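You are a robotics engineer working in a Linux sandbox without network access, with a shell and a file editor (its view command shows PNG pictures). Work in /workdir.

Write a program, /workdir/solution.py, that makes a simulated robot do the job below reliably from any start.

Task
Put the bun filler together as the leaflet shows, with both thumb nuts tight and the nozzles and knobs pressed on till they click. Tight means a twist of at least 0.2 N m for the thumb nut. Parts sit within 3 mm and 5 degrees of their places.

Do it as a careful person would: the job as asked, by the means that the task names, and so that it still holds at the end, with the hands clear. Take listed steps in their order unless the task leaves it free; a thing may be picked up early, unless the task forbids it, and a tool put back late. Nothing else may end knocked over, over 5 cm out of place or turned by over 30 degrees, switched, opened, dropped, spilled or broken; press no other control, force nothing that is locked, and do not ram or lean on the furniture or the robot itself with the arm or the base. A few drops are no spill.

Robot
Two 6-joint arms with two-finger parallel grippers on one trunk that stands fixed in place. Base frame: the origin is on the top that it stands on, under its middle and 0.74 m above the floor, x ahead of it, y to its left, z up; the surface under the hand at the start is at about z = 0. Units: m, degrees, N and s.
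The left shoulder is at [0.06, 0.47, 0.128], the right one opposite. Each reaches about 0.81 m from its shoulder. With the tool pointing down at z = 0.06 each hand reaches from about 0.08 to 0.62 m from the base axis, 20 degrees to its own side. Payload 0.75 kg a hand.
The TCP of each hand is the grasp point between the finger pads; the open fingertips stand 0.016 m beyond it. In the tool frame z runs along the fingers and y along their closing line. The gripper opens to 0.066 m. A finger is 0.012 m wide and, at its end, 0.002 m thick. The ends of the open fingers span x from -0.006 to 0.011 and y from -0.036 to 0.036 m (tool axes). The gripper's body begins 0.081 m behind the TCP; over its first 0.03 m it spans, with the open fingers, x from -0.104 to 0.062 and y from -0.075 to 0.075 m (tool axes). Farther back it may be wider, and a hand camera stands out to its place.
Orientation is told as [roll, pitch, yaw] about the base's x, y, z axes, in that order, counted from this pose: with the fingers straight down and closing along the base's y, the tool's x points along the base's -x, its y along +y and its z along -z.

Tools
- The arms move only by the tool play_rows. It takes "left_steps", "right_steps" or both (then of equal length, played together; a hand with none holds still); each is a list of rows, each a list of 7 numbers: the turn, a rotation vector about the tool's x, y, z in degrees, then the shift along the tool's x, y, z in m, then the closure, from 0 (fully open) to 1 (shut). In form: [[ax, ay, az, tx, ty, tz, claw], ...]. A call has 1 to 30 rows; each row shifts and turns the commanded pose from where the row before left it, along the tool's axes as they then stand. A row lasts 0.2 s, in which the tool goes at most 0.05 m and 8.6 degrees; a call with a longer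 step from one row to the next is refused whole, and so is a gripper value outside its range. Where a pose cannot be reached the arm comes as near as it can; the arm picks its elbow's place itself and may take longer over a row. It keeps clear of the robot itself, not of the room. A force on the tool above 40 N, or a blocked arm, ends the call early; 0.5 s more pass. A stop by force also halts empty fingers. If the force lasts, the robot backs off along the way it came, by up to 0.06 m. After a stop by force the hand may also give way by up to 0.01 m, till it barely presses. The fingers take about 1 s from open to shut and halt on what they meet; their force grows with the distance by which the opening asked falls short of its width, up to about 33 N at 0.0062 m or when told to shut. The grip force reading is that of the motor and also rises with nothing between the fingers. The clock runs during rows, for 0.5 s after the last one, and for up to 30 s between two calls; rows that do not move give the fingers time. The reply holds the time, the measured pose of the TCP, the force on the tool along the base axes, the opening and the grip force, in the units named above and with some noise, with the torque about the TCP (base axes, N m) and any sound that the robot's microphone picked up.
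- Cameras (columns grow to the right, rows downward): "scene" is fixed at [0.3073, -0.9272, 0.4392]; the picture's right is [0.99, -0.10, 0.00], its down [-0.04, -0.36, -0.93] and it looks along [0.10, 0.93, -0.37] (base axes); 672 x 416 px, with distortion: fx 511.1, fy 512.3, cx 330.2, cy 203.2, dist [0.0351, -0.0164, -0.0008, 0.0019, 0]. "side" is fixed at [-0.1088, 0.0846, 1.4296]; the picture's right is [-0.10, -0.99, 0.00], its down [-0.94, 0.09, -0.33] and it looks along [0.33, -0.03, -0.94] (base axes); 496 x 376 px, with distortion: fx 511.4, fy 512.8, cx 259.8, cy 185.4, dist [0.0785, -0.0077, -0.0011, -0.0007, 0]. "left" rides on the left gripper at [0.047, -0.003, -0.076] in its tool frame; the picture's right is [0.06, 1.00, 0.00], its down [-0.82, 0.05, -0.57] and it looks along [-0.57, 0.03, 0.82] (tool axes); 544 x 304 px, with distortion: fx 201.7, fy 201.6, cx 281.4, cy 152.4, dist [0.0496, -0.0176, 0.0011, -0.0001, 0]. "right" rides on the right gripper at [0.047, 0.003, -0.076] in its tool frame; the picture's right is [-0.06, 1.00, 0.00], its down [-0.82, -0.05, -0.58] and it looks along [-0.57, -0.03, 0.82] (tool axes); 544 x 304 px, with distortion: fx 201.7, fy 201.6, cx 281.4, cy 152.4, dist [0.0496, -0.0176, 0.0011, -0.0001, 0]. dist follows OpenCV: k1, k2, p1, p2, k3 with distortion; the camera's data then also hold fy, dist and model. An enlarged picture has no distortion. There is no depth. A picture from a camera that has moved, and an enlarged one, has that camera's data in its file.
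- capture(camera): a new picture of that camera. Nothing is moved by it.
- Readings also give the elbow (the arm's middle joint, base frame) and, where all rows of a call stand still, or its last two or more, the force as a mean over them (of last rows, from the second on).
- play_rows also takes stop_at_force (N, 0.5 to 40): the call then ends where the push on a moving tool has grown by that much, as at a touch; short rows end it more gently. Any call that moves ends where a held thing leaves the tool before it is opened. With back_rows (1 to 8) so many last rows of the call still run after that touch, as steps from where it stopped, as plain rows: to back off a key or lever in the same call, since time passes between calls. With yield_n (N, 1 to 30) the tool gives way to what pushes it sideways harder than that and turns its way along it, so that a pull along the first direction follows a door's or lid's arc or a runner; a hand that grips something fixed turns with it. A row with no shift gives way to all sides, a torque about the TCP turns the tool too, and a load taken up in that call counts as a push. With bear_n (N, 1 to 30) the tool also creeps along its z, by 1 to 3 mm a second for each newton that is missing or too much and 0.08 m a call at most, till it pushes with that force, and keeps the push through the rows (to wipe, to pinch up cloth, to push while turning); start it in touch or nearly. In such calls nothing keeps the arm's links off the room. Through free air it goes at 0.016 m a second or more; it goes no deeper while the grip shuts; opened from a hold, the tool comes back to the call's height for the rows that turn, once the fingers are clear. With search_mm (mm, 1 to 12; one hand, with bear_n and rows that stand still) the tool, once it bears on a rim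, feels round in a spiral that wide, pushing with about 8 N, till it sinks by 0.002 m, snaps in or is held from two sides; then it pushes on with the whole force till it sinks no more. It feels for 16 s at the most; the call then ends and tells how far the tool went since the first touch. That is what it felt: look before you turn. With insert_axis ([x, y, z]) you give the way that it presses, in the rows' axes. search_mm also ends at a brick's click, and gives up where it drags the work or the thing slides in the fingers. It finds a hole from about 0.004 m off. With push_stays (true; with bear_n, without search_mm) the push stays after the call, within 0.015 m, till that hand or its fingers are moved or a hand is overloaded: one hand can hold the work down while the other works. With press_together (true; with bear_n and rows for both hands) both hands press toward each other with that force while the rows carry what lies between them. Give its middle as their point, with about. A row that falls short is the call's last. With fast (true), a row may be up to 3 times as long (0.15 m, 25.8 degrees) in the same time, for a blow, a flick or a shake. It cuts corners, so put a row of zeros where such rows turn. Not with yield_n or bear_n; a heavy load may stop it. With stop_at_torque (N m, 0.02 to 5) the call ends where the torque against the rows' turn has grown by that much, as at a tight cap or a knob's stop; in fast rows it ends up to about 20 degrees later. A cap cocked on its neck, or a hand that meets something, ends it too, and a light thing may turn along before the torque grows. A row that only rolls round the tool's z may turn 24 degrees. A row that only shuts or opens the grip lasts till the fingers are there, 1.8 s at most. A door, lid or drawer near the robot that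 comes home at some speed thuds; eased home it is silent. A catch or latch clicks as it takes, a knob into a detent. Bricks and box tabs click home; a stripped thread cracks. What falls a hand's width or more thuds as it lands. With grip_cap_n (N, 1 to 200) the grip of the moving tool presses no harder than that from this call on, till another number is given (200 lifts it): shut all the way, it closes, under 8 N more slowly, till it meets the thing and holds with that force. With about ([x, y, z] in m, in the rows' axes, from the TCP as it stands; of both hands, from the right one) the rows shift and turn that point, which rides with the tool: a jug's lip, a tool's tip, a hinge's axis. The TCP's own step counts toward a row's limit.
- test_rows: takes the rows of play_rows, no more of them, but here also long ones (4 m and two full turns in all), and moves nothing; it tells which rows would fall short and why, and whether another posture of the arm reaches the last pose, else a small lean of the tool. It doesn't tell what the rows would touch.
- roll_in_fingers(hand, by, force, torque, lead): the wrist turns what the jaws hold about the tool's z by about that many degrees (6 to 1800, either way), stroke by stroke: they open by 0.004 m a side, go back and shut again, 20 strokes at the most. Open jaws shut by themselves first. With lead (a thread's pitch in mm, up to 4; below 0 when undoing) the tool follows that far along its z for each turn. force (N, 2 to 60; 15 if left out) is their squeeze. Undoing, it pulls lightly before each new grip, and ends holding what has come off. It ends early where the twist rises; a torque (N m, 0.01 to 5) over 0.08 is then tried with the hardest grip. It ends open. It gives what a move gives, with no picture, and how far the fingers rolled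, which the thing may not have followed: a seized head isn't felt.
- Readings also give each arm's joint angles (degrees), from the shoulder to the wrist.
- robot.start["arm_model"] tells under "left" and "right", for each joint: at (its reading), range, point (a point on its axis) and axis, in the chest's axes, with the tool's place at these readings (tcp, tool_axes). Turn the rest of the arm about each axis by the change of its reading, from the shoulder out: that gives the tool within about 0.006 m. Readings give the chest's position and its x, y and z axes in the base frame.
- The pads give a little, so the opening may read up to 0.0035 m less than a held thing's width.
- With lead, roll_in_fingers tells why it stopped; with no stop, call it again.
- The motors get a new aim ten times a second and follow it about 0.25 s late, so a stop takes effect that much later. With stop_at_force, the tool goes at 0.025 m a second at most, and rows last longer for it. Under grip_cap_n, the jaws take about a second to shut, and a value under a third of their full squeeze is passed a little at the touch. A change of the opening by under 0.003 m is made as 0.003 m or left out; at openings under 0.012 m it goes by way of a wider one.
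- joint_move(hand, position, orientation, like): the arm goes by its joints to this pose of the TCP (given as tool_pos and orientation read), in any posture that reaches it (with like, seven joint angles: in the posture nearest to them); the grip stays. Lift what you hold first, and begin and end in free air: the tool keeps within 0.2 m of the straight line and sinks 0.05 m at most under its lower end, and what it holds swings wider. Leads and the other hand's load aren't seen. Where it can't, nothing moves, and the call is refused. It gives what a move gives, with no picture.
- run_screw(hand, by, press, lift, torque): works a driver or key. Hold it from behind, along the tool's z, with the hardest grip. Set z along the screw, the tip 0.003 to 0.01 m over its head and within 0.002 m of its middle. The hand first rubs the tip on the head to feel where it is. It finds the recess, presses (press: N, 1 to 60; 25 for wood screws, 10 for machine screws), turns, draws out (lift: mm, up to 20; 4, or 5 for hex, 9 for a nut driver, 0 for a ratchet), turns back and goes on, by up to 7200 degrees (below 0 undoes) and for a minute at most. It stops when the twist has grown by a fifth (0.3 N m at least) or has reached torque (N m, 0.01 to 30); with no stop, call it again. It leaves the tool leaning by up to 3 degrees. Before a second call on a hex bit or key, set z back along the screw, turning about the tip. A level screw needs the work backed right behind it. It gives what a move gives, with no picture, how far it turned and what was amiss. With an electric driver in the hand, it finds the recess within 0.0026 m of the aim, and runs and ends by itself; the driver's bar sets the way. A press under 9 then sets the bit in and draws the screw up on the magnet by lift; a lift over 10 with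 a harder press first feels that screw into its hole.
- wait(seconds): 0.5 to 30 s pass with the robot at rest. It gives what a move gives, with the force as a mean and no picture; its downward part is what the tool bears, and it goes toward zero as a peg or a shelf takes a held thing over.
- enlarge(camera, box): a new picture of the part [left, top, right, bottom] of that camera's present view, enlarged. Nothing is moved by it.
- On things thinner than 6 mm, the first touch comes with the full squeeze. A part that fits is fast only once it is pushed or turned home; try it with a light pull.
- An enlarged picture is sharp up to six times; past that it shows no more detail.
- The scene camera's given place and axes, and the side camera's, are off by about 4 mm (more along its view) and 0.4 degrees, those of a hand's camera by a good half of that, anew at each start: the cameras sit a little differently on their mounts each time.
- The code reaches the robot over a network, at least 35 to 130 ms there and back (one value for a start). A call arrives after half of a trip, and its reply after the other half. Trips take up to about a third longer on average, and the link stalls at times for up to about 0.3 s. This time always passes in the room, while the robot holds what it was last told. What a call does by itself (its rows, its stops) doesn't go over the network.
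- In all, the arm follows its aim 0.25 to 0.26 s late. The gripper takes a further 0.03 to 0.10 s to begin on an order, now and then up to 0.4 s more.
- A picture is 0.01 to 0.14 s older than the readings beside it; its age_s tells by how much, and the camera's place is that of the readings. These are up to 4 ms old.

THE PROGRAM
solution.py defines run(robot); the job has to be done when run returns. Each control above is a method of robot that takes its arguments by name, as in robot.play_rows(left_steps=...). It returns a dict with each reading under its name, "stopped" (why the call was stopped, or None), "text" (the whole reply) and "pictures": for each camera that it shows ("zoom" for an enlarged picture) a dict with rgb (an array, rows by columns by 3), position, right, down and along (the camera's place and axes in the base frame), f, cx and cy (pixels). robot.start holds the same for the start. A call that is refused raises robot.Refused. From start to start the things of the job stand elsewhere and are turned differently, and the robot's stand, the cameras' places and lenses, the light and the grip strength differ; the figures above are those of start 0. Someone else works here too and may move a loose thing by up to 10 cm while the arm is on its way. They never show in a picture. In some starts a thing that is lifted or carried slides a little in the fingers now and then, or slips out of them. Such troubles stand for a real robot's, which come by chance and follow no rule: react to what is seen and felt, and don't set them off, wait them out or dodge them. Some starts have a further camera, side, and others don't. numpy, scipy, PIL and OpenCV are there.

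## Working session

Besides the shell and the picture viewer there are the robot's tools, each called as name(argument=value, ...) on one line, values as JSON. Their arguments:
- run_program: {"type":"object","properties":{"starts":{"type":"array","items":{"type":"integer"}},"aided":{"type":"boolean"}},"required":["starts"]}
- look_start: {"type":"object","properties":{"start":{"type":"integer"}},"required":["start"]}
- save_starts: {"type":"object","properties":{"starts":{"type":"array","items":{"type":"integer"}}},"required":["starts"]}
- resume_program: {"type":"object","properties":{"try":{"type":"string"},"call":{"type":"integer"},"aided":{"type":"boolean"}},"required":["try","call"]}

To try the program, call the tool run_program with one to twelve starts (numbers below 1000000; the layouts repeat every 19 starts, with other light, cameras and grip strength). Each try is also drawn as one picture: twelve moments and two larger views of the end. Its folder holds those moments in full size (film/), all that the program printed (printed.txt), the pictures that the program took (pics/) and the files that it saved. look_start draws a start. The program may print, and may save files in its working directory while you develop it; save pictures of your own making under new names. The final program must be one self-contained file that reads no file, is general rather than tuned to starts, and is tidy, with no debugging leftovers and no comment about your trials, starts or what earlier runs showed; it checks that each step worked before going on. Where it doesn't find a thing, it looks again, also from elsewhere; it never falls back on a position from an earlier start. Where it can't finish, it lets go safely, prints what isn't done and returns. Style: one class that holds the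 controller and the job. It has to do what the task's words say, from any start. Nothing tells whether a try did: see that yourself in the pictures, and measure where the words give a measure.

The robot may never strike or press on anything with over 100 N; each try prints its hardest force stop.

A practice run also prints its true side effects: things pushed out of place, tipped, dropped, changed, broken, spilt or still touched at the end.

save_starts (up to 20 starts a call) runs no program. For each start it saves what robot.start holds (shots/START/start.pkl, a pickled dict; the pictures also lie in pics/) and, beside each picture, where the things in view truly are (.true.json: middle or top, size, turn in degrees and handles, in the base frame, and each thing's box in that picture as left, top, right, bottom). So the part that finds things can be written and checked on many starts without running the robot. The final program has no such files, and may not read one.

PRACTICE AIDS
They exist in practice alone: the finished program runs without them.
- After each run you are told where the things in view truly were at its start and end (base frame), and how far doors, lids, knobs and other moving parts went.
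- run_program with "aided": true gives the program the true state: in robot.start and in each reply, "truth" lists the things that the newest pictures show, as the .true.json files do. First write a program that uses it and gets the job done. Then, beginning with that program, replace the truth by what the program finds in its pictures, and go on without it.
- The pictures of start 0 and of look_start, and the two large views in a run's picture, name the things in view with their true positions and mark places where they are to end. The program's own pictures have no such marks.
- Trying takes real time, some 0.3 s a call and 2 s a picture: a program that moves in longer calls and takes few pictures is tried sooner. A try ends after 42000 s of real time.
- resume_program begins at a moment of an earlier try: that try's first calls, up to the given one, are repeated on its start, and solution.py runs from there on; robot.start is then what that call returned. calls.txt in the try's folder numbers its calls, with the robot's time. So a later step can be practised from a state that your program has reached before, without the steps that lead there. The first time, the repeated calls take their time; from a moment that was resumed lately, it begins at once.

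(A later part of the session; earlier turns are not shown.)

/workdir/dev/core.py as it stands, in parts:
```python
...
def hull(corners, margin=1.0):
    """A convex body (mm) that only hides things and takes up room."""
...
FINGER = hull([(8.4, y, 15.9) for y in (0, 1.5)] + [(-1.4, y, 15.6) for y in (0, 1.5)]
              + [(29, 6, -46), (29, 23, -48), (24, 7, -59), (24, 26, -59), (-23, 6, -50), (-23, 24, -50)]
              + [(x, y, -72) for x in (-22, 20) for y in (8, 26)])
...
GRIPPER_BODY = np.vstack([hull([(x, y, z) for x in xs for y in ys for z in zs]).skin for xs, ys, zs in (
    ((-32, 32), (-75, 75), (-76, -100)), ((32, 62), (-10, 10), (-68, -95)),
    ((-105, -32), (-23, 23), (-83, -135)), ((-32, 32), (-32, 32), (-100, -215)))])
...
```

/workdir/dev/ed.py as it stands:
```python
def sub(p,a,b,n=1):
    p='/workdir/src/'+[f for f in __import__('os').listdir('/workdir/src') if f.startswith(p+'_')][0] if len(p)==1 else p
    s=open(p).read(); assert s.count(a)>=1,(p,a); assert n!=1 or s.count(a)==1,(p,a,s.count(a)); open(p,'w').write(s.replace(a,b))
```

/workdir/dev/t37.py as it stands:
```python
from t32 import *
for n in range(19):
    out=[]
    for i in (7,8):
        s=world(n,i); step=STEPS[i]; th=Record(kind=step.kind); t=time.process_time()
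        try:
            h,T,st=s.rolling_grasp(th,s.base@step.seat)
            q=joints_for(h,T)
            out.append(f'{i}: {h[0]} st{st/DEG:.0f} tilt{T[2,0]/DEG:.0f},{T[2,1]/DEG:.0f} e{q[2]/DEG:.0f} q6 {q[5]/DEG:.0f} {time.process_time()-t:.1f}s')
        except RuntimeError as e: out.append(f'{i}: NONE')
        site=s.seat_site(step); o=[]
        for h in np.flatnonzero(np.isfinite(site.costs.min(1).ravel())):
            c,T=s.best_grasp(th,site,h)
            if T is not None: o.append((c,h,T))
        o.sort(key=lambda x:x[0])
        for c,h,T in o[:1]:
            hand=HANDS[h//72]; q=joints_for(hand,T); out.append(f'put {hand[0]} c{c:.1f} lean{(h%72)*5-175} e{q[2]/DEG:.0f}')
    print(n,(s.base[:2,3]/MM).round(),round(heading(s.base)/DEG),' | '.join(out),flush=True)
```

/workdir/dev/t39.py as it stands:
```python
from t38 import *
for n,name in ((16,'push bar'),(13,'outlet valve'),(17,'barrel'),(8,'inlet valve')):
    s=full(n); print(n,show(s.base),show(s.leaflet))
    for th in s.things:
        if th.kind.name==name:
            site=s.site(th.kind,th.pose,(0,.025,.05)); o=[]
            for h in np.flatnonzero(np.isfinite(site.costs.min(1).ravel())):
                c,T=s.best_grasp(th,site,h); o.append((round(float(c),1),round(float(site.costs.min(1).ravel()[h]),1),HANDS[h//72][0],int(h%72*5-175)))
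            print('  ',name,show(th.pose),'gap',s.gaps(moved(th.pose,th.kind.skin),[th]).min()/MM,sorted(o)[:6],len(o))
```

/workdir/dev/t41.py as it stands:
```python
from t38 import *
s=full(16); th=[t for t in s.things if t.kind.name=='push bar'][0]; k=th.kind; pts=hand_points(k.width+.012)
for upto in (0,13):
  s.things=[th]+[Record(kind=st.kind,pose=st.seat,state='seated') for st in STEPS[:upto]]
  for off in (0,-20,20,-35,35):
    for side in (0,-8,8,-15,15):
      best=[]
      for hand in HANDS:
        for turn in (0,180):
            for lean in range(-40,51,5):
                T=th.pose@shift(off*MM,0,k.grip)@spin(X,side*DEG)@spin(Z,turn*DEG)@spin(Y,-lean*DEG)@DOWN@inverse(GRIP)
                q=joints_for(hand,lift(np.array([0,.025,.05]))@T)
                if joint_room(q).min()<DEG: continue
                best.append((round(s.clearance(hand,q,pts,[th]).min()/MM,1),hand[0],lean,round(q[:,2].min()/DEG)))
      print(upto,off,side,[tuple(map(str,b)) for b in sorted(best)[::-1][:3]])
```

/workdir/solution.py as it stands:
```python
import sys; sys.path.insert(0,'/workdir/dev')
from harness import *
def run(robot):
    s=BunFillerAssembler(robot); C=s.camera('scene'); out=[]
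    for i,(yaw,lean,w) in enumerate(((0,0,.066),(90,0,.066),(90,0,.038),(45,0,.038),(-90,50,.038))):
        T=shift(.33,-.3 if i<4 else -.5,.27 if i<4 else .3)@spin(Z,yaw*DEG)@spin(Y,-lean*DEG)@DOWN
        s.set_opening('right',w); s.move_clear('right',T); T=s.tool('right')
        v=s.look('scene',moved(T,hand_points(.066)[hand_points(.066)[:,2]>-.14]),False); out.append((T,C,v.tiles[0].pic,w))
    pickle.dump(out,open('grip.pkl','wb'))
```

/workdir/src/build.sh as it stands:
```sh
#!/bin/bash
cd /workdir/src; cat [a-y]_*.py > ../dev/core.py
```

View /tmp/m.png

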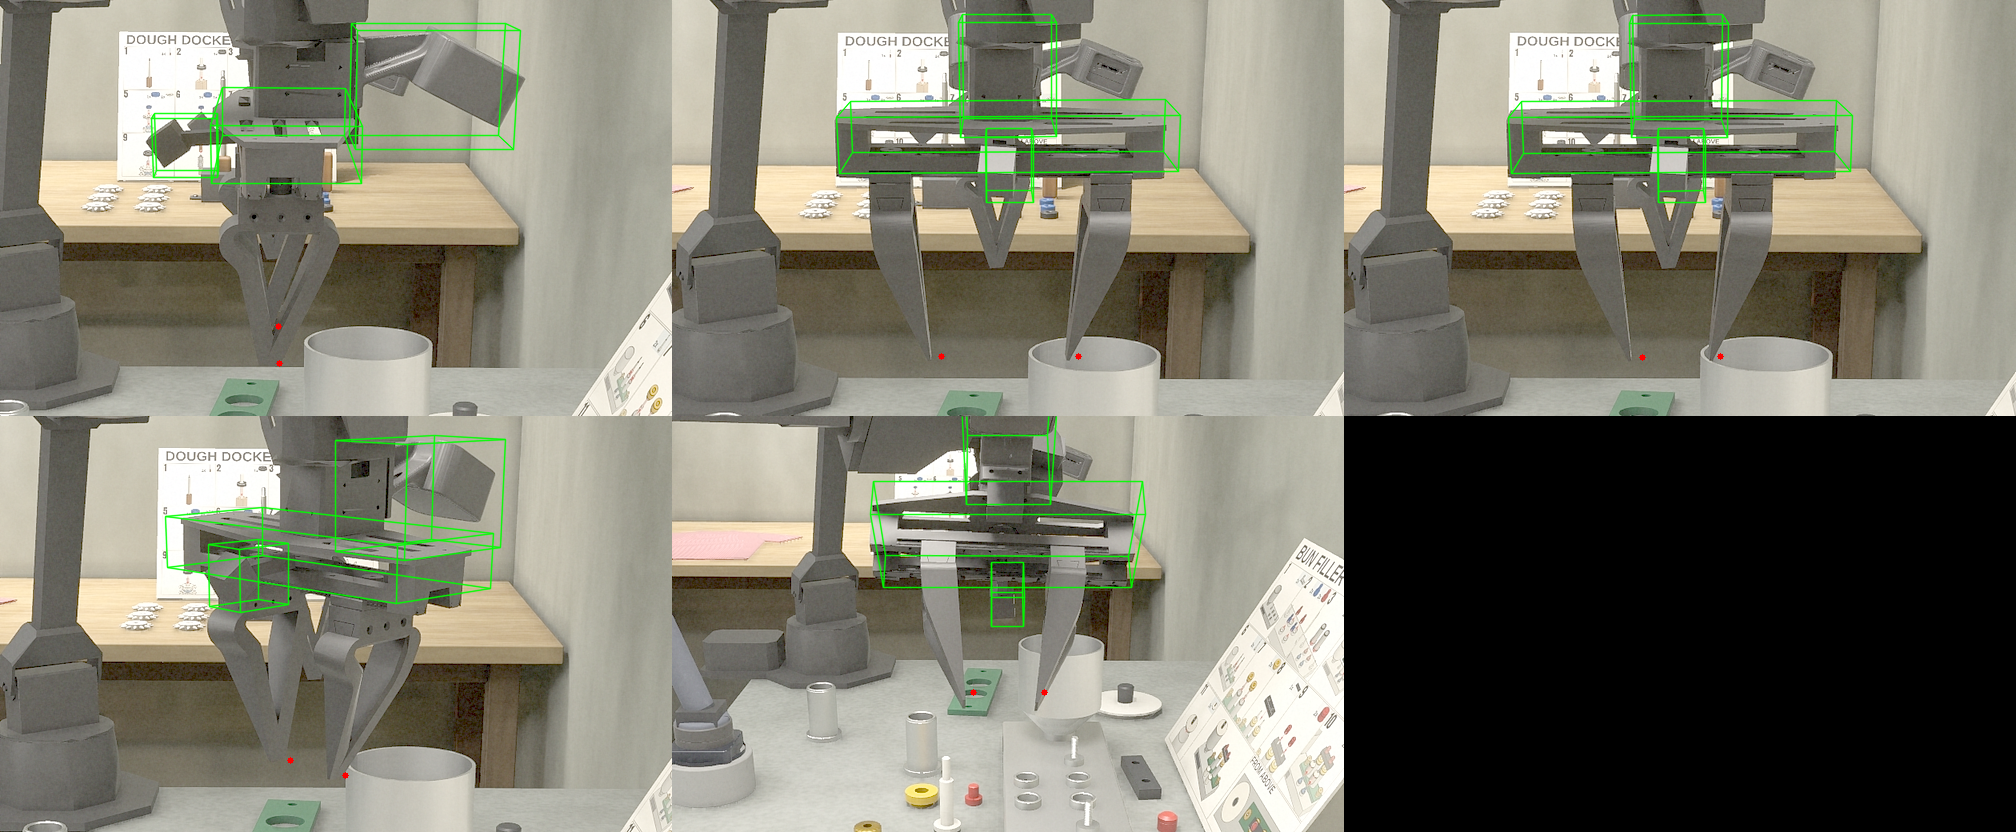

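```bash
cd /workdir; PYTHONPATH=dev python - <<'E'
from ed import sub
sub('a','''GRIPPER_BODY = np.vstack([hull([(x, y, z) for x in xs for y in ys for z in zs]).skin for xs, ys, zs in (
    ((-32, 32), (-75, 75), (-76, -100)), ((32, 62), (-10, 10), (-68, -95)),
    ((-105, -32), (-23, 23), (-83, -135)), ((-32, 32), (-32, 32), (-100, -215)))])
''','''GRIPPER_BODY = np.vstack([hull([(x, side * y, z) for x, y, z in half for side in (1, -1)]).skin for half in (
    [(way * x, y, z) for x, y, z in ((18, 75, -75), (20, 75, -100), (32, 35, -100)) for way in (1, -1)],
    [(x, 10, z) for x in (32, 63) for z in (-68, -95)],
    [(x, 23, z) for x, z in ((-32, -101), (-93, -89), (-106, -112), (-62, -135), (-32, -130))],
    [(x, 32, z) for x in (-32, 32) for z in (-100, -215)])])
''')
E
bash src/build.sh; cd dev; python -c "
from core import *; print(len(GRIPPER_BODY),len(FINGER.skin))"; sed -i 's/for side in (0,-8,8,-15,15)/for side in (0,)/' t41.py; python t41.py | tr -d "'"; python t39.py; python t37.py
```

```text
160 84
0 0 0 [(-1.4, r, -30, 28), (-2.8, r, 35, 36), (-5.1, r, -35, 39)]
0 -20 0 [(2.4, r, 25, 23), (0.6, r, -25, 29), (-0.9, r, 30, 36)]
0 20 0 [(-3.5, r, -35, 27), (-4.9, r, 40, 35), (-7.4, r, -40, 38)]
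0 -35 0 [(2.7, r, -20, 25), (1.2, r, 25, 34), (-0.6, r, -25, 37)]
0 35 0 [(-3.7, r, 40, 24), (-6.2, r, -40, 29), (-7.5, r, 45, 36)]
13 0 0 [(-7.1, r, 35, 36), (-7.3, r, -30, 28), (-8.6, r, 40, 43)]
13 -20 0 [(-4.4, r, 35, 44), (-5.0, r, -25, 29), (-5.2, r, 30, 36)]
13 20 0 [(-6.6, r, -35, 27), (-7.1, r, 40, 35), (-8.7, r, 45, 42)]
13 -35 0 [(-4.0, r, 25, 34), (-6.3, r, -30, 45), (-7.5, r, -25, 37)]
13 35 0 [(-3.7, r, 40, 24), (-6.2, r, -40, 29), (-7.5, r, 45, 36)]
16 [401. -30.   0.   0.   0. -90.] [537.43 -62.64   0.     0.     0.    -0.31]
   push bar [496.  23.   0.   0.   0.  95.] gap 16.14168178742436 [(inf, 2.6, 'l', 25), (inf, 2.7, 'l', 30), (inf, 3.1, 'l', 20), (inf, 3.2, 'l', 35), (inf, 3.9, 'l', 40), (inf, 4.8, 'l', 45)] 21
13 [401. -30.   0.   0.   0. -90.] [532.14 -73.72   0.     0.     0.     0.24]
   outlet valve [510.  83.   0.   0.   0.   0.] gap 10.444880007529223 [(8.4, 5.8, 'l', 50), (inf, 1.4, 'l', 15), (inf, 1.6, 'l', 20), (inf, 2.0, 'l', 10), (inf, 2.0, 'l', 25), (inf, 2.5, 'l', 30)] 22
   outlet valve [286.  55.   0.   0.   0.   0.] gap 40.0 [(1.1, 1.0, 'l', 0), (1.1, 1.0, 'l', 5), (1.2, 1.2, 'r', 10), (1.3, 1.3, 'l', -5), (1.3, 1.3, 'l', 15), (1.3, 1.3, 'r', 15)] 38
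17 [398. -30.   0.   0.   0. -90.] [547.57 -37.58   0.     0.     0.     1.23]
   barrel [504.  67.   0.   0.   0.   0.] gap 16.789663337390362 [(7.9, 5.6, 'r', 50), (inf, 1.7, 'l', 20), (inf, 2.0, 'l', 15), (inf, 2.0, 'l', 25), (inf, 2.5, 'l', 30), (inf, 3.1, 'l', 35)] 22
   barrel [376. 239.   0.   0.   0.   0.] gap 33.77226726412333 [(1.0, 1.0, 'l', 0), (1.0, 1.0, 'l', 5), (1.1, 1.1, 'l', 10), (1.3, 1.3, 'l', -5), (1.3, 1.3, 'l', 15), (1.6, 1.6, 'l', 20)] 19
8 [383. -40.   0.   0.   0. -89.] [ 554.7  -111.03    0.      0.      0.      0.24]
   inlet valve [492.  69.   0.   0.   0.   0.] gap 39.48397688295973 [(4.2, 3.8, 'l', 40), (4.7, 2.0, 'l', 25), (4.9, 4.8, 'l', 45), (5.2, 3.1, 'l', 35), (5.6, 2.5, 'l', 30), (5.9, 5.8, 'l', 50)] 25
   inlet valve [322. 217.   0.   0.   0.   0.] gap 40.0 [(1.0, 1.0, 'l', 0), (1.0, 1.0, 'l', 5), (1.1, 1.1, 'l', 10), (1.3, 1.3, 'l', -5), (1.3, 1.3, 'l', 15), (1.6, 1.6, 'l', 20)] 21
0 [408.   5.] -90 7: l st32 tilt0,-6 e46 q6 -144 0.9s | put r c3.9 lean25 e52 | 8: r st120 tilt0,-0 e75 q6 0 0.0s | put r c1.1 lean0 e74
1 [352.  20.] -90 7: l st40 tilt-3,-3 e61 q6 -140 1.1s | put r c2.7 lean20 e56 | 8: r st120 tilt0,-0 e84 q6 0 0.0s | put r c1.1 lean0 e83
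2 [448. -91.] 84 7: r st56 tilt0,0 e67 q6 132 0.8s | put r c1.9 lean5 e64 | 8: l st120 tilt-8,-1 e58 q6 0 0.0s | put l c1.6 lean10 e59
3 [401. -30.] -90 7: r st64 tilt-9,-3 e49 q6 -40 0.4s | put r c2.4 lean20 e60 | 8: r st120 tilt0,-0 e84 q6 -0 0.0s | put r c1.1 lean0 e83
4 [402. 170.] -90 7: l st56 tilt-3,-0 e85 q6 -132 0.9s | put l c1.9 lean10 e83 | 8: l st120 tilt-3,-6 e51 q6 -92 0.1s | put l c2.0 lean15 e59
5 [384. -33.] -94 7: r st64 tilt-9,-3 e56 q6 -36 0.3s | put r c1.9 lean15 e61 | 8: r st120 tilt0,-0 e91 q6 0 0.0s | put r c1.1 lean0 e90
6 [412.  63.] -88 7: l st48 tilt-3,-3 e59 q6 -136 0.9s | put l c2.9 lean5 e56 | 8: r st120 tilt-2,-2 e60 q6 -0 0.0s | put r c1.2 lean5 e63
7 [370.  -9.] -87 7: r st64 tilt-9,-3 e50 q6 -40 0.9s | put r c2.3 lean20 e61 | 8: r st120 tilt0,-0 e85 q6 0 0.0s | put r c1.1 lean0 e84
8 [383. -40.] -89 7: r st64 tilt-6,-3 e54 q6 -40 0.3s | put r c1.8 lean15 e62 | 8: r st120 tilt0,-0 e89 q6 -4 0.0s | put r c1.1 lean0 e88
9 [398.  83.] -89 7: l st48 tilt-3,0 e66 q6 -136 1.0s | put l c2.2 lean10 e62 | 8: r st120 tilt-4,-0 e62 q6 0 0.0s | put r c1.3 lean5 e62
10 [415.  35.] -91 7: l st48 tilt-3,-6 e51 q6 -136 0.8s | put l c5.2 lean0 e49 | 8: r st120 tilt0,-0 e66 q6 -0 0.0s | put r c1.1 lean0 e65
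11 [352.  20.] -90 7: l st40 tilt-3,-3 e61 q6 -140 1.1s | put r c2.7 lean20 e56 | 8: r st120 tilt0,-0 e84 q6 0 0.0s | put r c1.1 lean0 e83
12 [441.  15.] -90 7: l st24 tilt4,-2 e37 q6 -148 0.6s | put r c7.8 lean30 e43 | 8: r st120 tilt0,-0 e63 q6 0 0.0s | put r c1.1 lean5 e69
13 [401. -30.] -90 7: r st64 tilt-9,-3 e49 q6 -40 0.3s | put r c2.4 lean20 e60 | 8: r st120 tilt0,-0 e84 q6 -0 0.0s | put r c1.1 lean0 e83
14 [395.  32.] -88 7: l st40 tilt0,0 e54 q6 -140 0.9s | put l c4.0 lean5 e50 | 8: r st120 tilt-0,-0 e70 q6 -0 0.0s | put r c1.1 lean0 e69
15 [401. -30.] -90 7: r st64 tilt-9,-3 e49 q6 -40 0.4s | put r c2.4 lean20 e60 | 8: r st120 tilt0,-0 e84 q6 -0 0.0s | put r c1.1 lean0 e83
16 [401. -30.] -90 7: r st64 tilt-9,-3 e49 q6 -40 0.3s | put r c2.4 lean20 e60 | 8: r st120 tilt0,-0 e84 q6 -0 0.0s | put r c1.1 lean0 e83
17 [398. -30.] -90 7: r st64 tilt-9,-3 e50 q6 -40 0.3s | put r c2.3 lean20 e61 | 8: r st120 tilt0,-0 e85 q6 -0 0.0s | put r c1.1 lean0 e84
18 [396. -21.] -89 7: r st64 tilt-9,-3 e47 q6 -40 0.6s | put r c2.5 lean20 e58 | 8: r st120 tilt-0,-0 e83 q6 0 0.0s | put r c1.1 lean0 e82Traceback (most recent call last):
  File "<stdin>", line 2, in <module>
  File "/workdir/dev/ed.py", line 3, in sub
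    s=open(p).read(); assert s.count(a)>=1,(p,a); assert n!=1 or s.count(a)==1,(p,a,s.count(a)); open(p,'w').write(s.replace(a,b))
                             ^^^^^^^^^^^^^
AssertionError: ('/workdir/src/a_geometry.py', 'GRIPPER_BODY = np.vstack([hull([(x, y, z) for x in xs for y in ys for z in zs]).skin for xs, ys, zs in (\n    ((-32, 32), (-75, 75), (-76, -100)), ((32, 62), (-10, 10), (-68, -95)),\n    ((-105, -32), (-23, 23), (-83, -135)), ((-32, 32), (-32, 32), (-100, -215)))])\n')
```

```bash
cd /workdir; wc -l src/*.py dev/core.py solution.py; cat src/build.sh; cat src/a_geometry.py
```

```text
   335 src/a_geometry.py
   110 src/b_parts.py
   241 src/c_vision.py
   260 src/d_motion.py
   152 src/e_looking.py
    97 src/f_searching.py
   118 src/g_planning.py
   407 src/h_handling.py
  1720 dev/core.py
     9 solution.py
  3449 total
#!/bin/bash
cd /workdir/src; cat [a-y]_*.py > ../dev/core.py
"""Puts the bun filler together with two arms and their hand cameras.

Every part is a geometric model whose outline is fitted to the edges in a picture.  The filler's
base is the calibration target for the arms, and each part is lined up with its seat by measuring
both of them in the same picture.  Lengths are in metres unless a table says millimetres.
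"""
import re
from types import SimpleNamespace as Record

import cv2
import numpy as np
from scipy.ndimage import distance_transform_edt
from scipy.sparse.csgraph import dijkstra
from scipy.spatial import ConvexHull
from scipy.spatial.transform import Rotation

MM = 0.001
DEG = np.pi / 180
X, Y, Z = range(3)
HANDS = ("left", "right")


# ---------------------------------------------------------------- poses (4 x 4, may be stacked)

def pose(axes=np.eye(3), place=(0, 0, 0)):
    axes, place = np.asarray(axes, float), np.asarray(place, float)
    T = np.zeros(np.broadcast_shapes(axes.shape[:-2], place.shape[:-1]) + (4, 4))
    T[..., :3, :3], T[..., :3, 3], T[..., 3, 3] = axes, place, 1
    return T


def shift(x, y, z):
    return pose(place=np.stack(np.broadcast_arrays(x, y, z), -1))


def spin(axis, angle):
    i, j = (axis + 1) % 3, (axis + 2) % 3
    T = np.tile(np.eye(4), np.shape(angle) + (1, 1))
    T[..., i, i] = T[..., j, j] = np.cos(angle)
    T[..., j, i], T[..., i, j] = np.sin(angle), -np.sin(angle)
    return T


def inverse(T):
    axes = np.swapaxes(T[..., :3, :3], -1, -2)
    return pose(axes, -(axes @ T[..., :3, 3:])[..., 0])


def moved(T, points):
    return points @ np.swapaxes(T[..., :3, :3], -1, -2) + T[..., None, :3, 3]


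def twist(x):
    """The pose of a shift and a rotation vector."""
    x = np.asarray(x, float)
    return pose(Rotation.from_rotvec(x[..., 3:]).as_matrix(), x[..., :3])


def untwist(T):
    return np.concatenate([T[..., :3, 3], Rotation.from_matrix(T[..., :3, :3]).as_rotvec()], -1)


def adjoint(T):
    """Carries a small twist from the frame T into the frame that T is given in."""
    axes = T[:3, :3]
    return np.block([[axes, np.cross(T[:3, 3], axes.T).T], [np.zeros((3, 3)), axes]])


def doubt(millimetres, degrees, frame=np.eye(4)):
    """Covariance of a pose that is uncertain by so much along and about the axes of frame."""
    root = adjoint(frame) * np.r_[np.ones(3) * millimetres * MM, np.ones(3) * degrees * DEG]
    return root @ root.T


def length(v):
    return np.linalg.norm(v, axis=-1)


def unit(v):
    return v / np.maximum(length(v), 1e-12)[..., None]


def heading(T):
    return np.arctan2(T[Y, X], T[X, X])


def lift(height):
    return shift(0, 0, height)


def grid(low, high, step):
    """Points on the table between two corners."""
    x, y = np.meshgrid(*(np.arange(a, b, step) for a, b in zip(low, high)))
    return np.c_[x.ravel(), y.ravel(), 0 * x.ravel()]


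# ---------------------------------------------------------------- the arms

SHOULDER = {"left": np.array([0.06, 0.47, 0.128]), "right": np.array([0.06, -0.47, 0.128])}
UPPER_ARM, FOREARM, HAND_LENGTH, ELBOW_BEND = 0.30585, 0.3, 0.1997, 11.227 * DEG
JOINT_LOW = np.array([-150, -95, 22, -110, 12, -168]) * DEG
JOINT_HIGH = np.array([150, 66, 168, 110, 121, 168]) * DEG
JOINT_STIFFNESS = np.array([43, 265, 227, 10.4, 37, 10.4])
DOWN = spin(Y, np.pi)


def arm_frames(hand, q):
    """The elbow, the wrist and the tool at these joint angles."""
    q = np.moveaxis(np.asarray(q), -1, 0)
    elbow = (pose(place=SHOULDER[hand]) @ spin(Z, q[0]) @ spin(Y, q[1] + ELBOW_BEND)
             @ shift(0, 0, UPPER_ARM) @ spin(Y, q[2] - ELBOW_BEND))
    wrist = elbow @ shift(0, 0, FOREARM) @ spin(Z, q[3]) @ spin(Y, q[4])
    return elbow, wrist, wrist @ spin(Z, q[5]) @ shift(0, 0, HAND_LENGTH)


def tool_at(hand, q):
    return arm_frames(hand, q)[2]


def joints_for(hand, T):
    """Joint angles for a tool pose; out of reach, those of the stretched arm."""
    w = T[..., :3, 3] - T[..., :3, Z] * HAND_LENGTH - SHOULDER[hand]
    waist = np.arctan2(w[..., Y], w[..., X])
    cosine = ((w * w).sum(-1) - UPPER_ARM ** 2 - FOREARM ** 2) / (2 * UPPER_ARM * FOREARM)
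    bend = np.arccos(np.clip(cosine, -1, 1))
    lean = (np.arctan2(length(w[..., :2]), w[..., Z])
            - np.arctan2(FOREARM * np.sin(bend), UPPER_ARM + FOREARM * np.cos(bend)))
    M = spin(Y, -lean - bend) @ spin(Z, -waist) @ T
    return np.stack([waist, lean - ELBOW_BEND, bend + ELBOW_BEND,
                     np.arctan2(M[..., Y, Z], M[..., X, Z]), np.arccos(np.clip(M[..., Z, Z], -1, 1)),
                     np.arctan2(M[..., Z, Y], -M[..., Z, X])], -1)


def joint_room(q):
    """How far the tightest joint is from the end of its usable range."""
    return np.minimum(q - JOINT_LOW, JOINT_HIGH - q).min(-1)


def stretch(q):
    """A cost for a nearly straight elbow, with which the tool is hard to place."""
    return (np.maximum(62 - q[..., 2] / DEG, 0) / 18) ** 2


def joint_lag(hand, q, direction):
    """How far gravity and friction leave each joint from its command after it moved that way."""
    wrist = arm_frames(hand, q)[1]
    reach = length(wrist[..., :2, 3] - SHOULDER[hand][:2])[..., None]
    sag = np.array([0, 0, 0.15, 0, 0, 0]) + reach * np.array([0, 2.1, 0, 0, 0, 0])
    friction = np.array([0.09, 0.3, 0.36, 0.15, 0.22, 0.13]) + reach * np.array([0, 1.65, 0, 0, 0, 0])
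    return (sag - friction * direction) * DEG


def joint_give(hand, q, point):
    """How far each joint's command has to run ahead for the tool's point to push down with 1 N."""
    heights = tool_at(hand, q + 1e-4 * np.eye(7, 6))[:, Z] @ np.r_[point, 1]
    return (heights[6] - heights[:6]) / 1e-4 / JOINT_STIFFNESS


# ---------------------------------------------------------------- shapes
#
# A shape has edges(eye) -> points, tangents, normals and weights of the edges that show from the
# eye; hides(eye, points); distance(points); and skin, points spread over its surface.

def solid(skin, **methods):
    box = np.stack(np.meshgrid(*np.c_[skin.min(0), skin.max(0)]), -1).reshape(-1, 3)
    return Record(skin=skin, box=box, **methods)


def lathe(profile, at=(0, 0, 0), step=1.5):
    """A body of revolution; profile is (radius, height) in mm, up its outside and back down."""
    at, rz, step = np.array(at) * MM, np.array(profile, float) * MM, step * MM
    run = np.diff(rz, axis=0)
    size = length(run)
    normal = np.c_[run[:, 1], -run[:, 0]] / size[:, None]
    closed = np.allclose(rz[0], rz[-1])
    radius, low, high = rz[:, 0].max(), rz[:, 1].min(), rz[:, 1].max()

    def circle(r, z, count):
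        angle = (np.arange(count) + 0.37) * 2 * np.pi / count
        return np.c_[r * np.cos(angle), r * np.sin(angle), np.full(count, z)]

    rims = []
    for i, (r, z) in enumerate(rz[:-1] if closed else rz):
        a, b = (i - 1) % len(run) if closed else max(i - 1, 0), min(i, len(run) - 1)
        if r > 0:
            count = int(np.clip(2 * np.pi * r / step, 16, 90))
            sharp = min(size[a], size[b]) > 1.6 * MM and (a == b or normal[a] @ normal[b] < 0.9)
            convex = a != b and normal[a, 0] * normal[b, 1] > normal[a, 1] * normal[b, 0]
            rims.append((circle(r, z, count), np.cross((0, 0, 1), circle(1, 0, count)),
                         circle(*normal[a], count), circle(*normal[b], count),
                         np.full(count, 0.6 * sharp), np.full(count, 1.0 * convex)))
    rim, tangent, before, after, crease, ridge = map(np.concatenate, zip(*rims))
    walls = np.flatnonzero((normal[:, 0] > 0.2) & (size > 2 * MM))
    side = np.concatenate([np.linspace(0, 1, n, endpoint=False) + 0.5 / n + i
                           for i in walls for n in [int(np.clip(size[i] / step, 2, 30))]])
    side_normal = normal[side.astype(int)]
    side = rz[side.astype(int)] + run[side.astype(int)] * (side % 1)[:, None]
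    drums = np.array([(rz[i:i + 2, 0].max(), rz[i:i + 2, 1].mean(), run[i, 1] / 2)
                      for i in np.flatnonzero(run[:, 1] > 1.1 * MM)])

    def edges(eye):
        eye = eye - at
        one, other = ((eye - rim) * before).sum(1) > 0, ((eye - rim) * after).sum(1) > 0
        found = [(rim, tangent, unit(before + after), np.where(one & other, crease, ridge * (one | other)))]
        (r, z), (nr, nz) = side.T, side_normal.T
        cosine = (r - nz * (eye[Z] - z) / nr) / (length(eye[:2]) + 1e-9)
        for sign in (1, -1):
            angle = np.arctan2(eye[Y], eye[X]) + sign * np.arccos(np.clip(cosine, -1, 1))
            c, s = np.cos(angle), np.sin(angle)
            found.append((np.c_[r * c, r * s, z], np.c_[-nz * c, -nz * s, nr],
                          np.c_[nr * c, nr * s, nz], 1.0 * (np.abs(cosine) < 1)))
        points, *rest = map(np.concatenate, zip(*found))
        return points + at, *rest

    def hides(eye, points):
        rays, eye = points - eye, eye - at
        middle = np.array([0, 0, (low + high) / 2]) - eye
        nearest = rays * np.clip(rays @ middle / (rays * rays).sum(1), 0, 1)[:, None]
        hidden = length(nearest - middle) < np.hypot(radius, (high - low) / 2) + MM
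        rays = rays[hidden]
        (r0, z0), dr, dz = rz[:-1].T, run[:, 0], np.where(run[:, 1] == 0, 1e-6, run[:, 1])
        m0, m1 = r0 * dz + dr * (eye[Z] - z0), dr * rays[:, 2:]
        a = dz ** 2 * (rays[:, :2] ** 2).sum(1)[:, None] - m1 * m1 + 1e-30
        b = dz ** 2 * (rays[:, :2] @ eye[:2])[:, None] - m0 * m1
        square = b * b - a * (dz ** 2 * (eye[:2] @ eye[:2]) - m0 * m0)
        t = (np.sqrt(np.maximum(square, 0)) * np.array([-1, 1])[:, None, None] - b) / a
        u = (eye[Z] + t * rays[:, 2:] - z0) / dz
        hidden[hidden] = ((square >= 0) & (t > 0) & (t < 1) & (u >= 0) & (u <= 1)).any((0, 2))
        return hidden

    def distance(points):
        out = length(points[..., :2] - at[:2])[..., None] - drums[:, 0]
        up = np.abs(points[..., 2:] - at[Z] - drums[:, 1]) - drums[:, 2]
        outside = np.hypot(np.maximum(out, 0), np.maximum(up, 0))
        return (outside + np.minimum(np.maximum(out, up), 0)).min(-1)

    pitch = 3 * step
    skin = [circle(r, z, max(int(2 * np.pi * r / pitch), 6)) for i in range(len(run))
            for n in [int(size[i] / pitch) + 1] for r, z in rz[i] + run[i] * (np.arange(n)[:, None] + 0.5) / n]
    return solid(np.vstack(skin) + at, edges=edges, hides=hides, distance=distance)


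def slab(size, at=(0, 0, 0), holes=(), step=2.5, rounding=0):
    """A box standing on at, with upright holes (x, radius) along its middle; all in mm."""
    half, holes, rounding = np.array(size) * MM / 2, np.array(holes).reshape(-1, 2) * MM, rounding * MM
    middle, axes = np.array(at) * MM + (0, 0, half[Z]), np.eye(3)
    lines = []
    for i, j, k in ((X, Y, Z), (Y, Z, X), (Z, X, Y)):
        count = int(np.clip(size[i] / step, 2, 90))
        along = axes[i] * half[i] * (2 * np.arange(count)[:, None] + 1 - count) / count
        for a in (axes[j], -axes[j]):
            for b in (axes[k], -axes[k]):
                lines.append(np.broadcast_arrays(along + (a + b) * half, axes[i], a, b))
    for x, r in holes:
        angle = np.linspace(0, 2 * np.pi, int(np.clip(4 * r / MM, 16, 60)), endpoint=False)
        out = np.c_[np.cos(angle), np.sin(angle), 0 * angle]
        for b in (axes[Z], -axes[Z]):
            lines.append(np.broadcast_arrays(r * out + b * half + (x, 0, 0), np.cross(b, out), -out, b))
    rim, tangent, before, after = map(np.concatenate, zip(*lines))
    rim = rim + middle

    def edges(eye):
        one, other = ((eye - rim) * before).sum(1), ((eye - rim) * after).sum(1)
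        both = (one > 0) & (other > 0)
        grazing = np.abs(other)[:, None] * before + np.abs(one)[:, None] * after
        normal = unit(np.where(both[:, None], before + after, grazing))
        weight = np.where(both, 0.12 if rounding else 0.4, (one > 0) | (other > 0))
        return rim + rounding * (normal - before - after), tangent, normal, weight

    def hides(eye, points):
        rays, eye, core = points - eye + 1e-12, eye - middle, half - rounding / 3
        a, b = (-core - eye) / rays, (core - eye) / rays
        enter, leave = np.minimum(a, b).max(1), np.minimum(np.maximum(a, b).min(1), 1)
        hidden = (enter < leave) & (leave > 0)
        for x, r in holes:
            hidden &= np.any([length(eye[:2] + t[:, None] * rays[:, :2] - (x, 0)) > r for t in (enter, leave)], 0)
        return hidden

    def distance(points):
        out = np.abs(points - middle) - half
        return length(np.maximum(out, 0)) + np.minimum(out.max(-1), 0)

    grid = [np.linspace(-h, h, int(h / step / MM / 1.5) + 2) for h in half]
    skin = np.stack(np.meshgrid(*grid), -1).reshape(-1, 3)
    keep = np.isclose(np.abs(skin), half).any(1)
    for x, r in holes:
        keep &= length(skin[:, :2] - (x, 0)) > r
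    return solid(skin[keep] + middle, edges=edges, hides=hides, distance=distance)


def hull(corners, margin=1.0):
    """A convex body (mm) that only hides things and takes up room."""
    corners = np.array(corners, float) * MM
    body = ConvexHull(corners)
    planes = np.unique(body.equations.round(6), axis=0)
    normal, offset = planes[:, :3], planes[:, 3]

    def hides(eye, points):
        slope, gap = (points - eye) @ normal.T + 1e-12, margin * MM - offset - normal @ eye
        enter = np.where(slope < 0, gap / slope, 0).max(1)
        return enter < np.where(slope > 0, gap / slope, 1).min(1).clip(max=1)

    def distance(points):
        return (points @ normal.T + offset).max(-1)

    weights = np.array([(i, j, 12 - i - j) for i in range(13) for j in range(13 - i)]) / 12
    cloud = np.vstack([corners[body.vertices], (weights @ corners[body.simplices]).reshape(-1, 3)])
    skin = []
    while len(cloud):
        skin.append(cloud[0])
        cloud = cloud[length(cloud - cloud[0]) > 3 * MM + 0.14 * length(cloud[0])]
    return solid(np.array(skin), hides=hides, distance=distance)


def placed(shape, T):
    """A shape as one of several that are fitted to a picture together."""
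    back, axes = inverse(T), T[:3, :3].T

    def edges(eye):
        points, tangents, normals, weights = shape.edges(moved(back, eye[None])[0])
        return moved(T, points), tangents @ axes, normals @ axes, weights

    def hides(eye, points):
        return shape.hides(moved(back, eye[None])[0], moved(back, points))

    return Record(edges=edges, hides=hides)


def wires(*lines):
    """Straight edges (mm) that always show."""
    ends = np.array(lines) * MM
    run = ends[:, 1] - ends[:, 0]
    points = (ends[:, 0] + run * np.linspace(0.1, 0.9, 14)[:, None, None]).reshape(-1, 3)
    found = points, np.tile(unit(run), (14, 1)), 0 * points, np.ones(len(points))
    return Record(edges=lambda eye: found, hides=lambda eye, points: np.zeros(len(points), bool))
```

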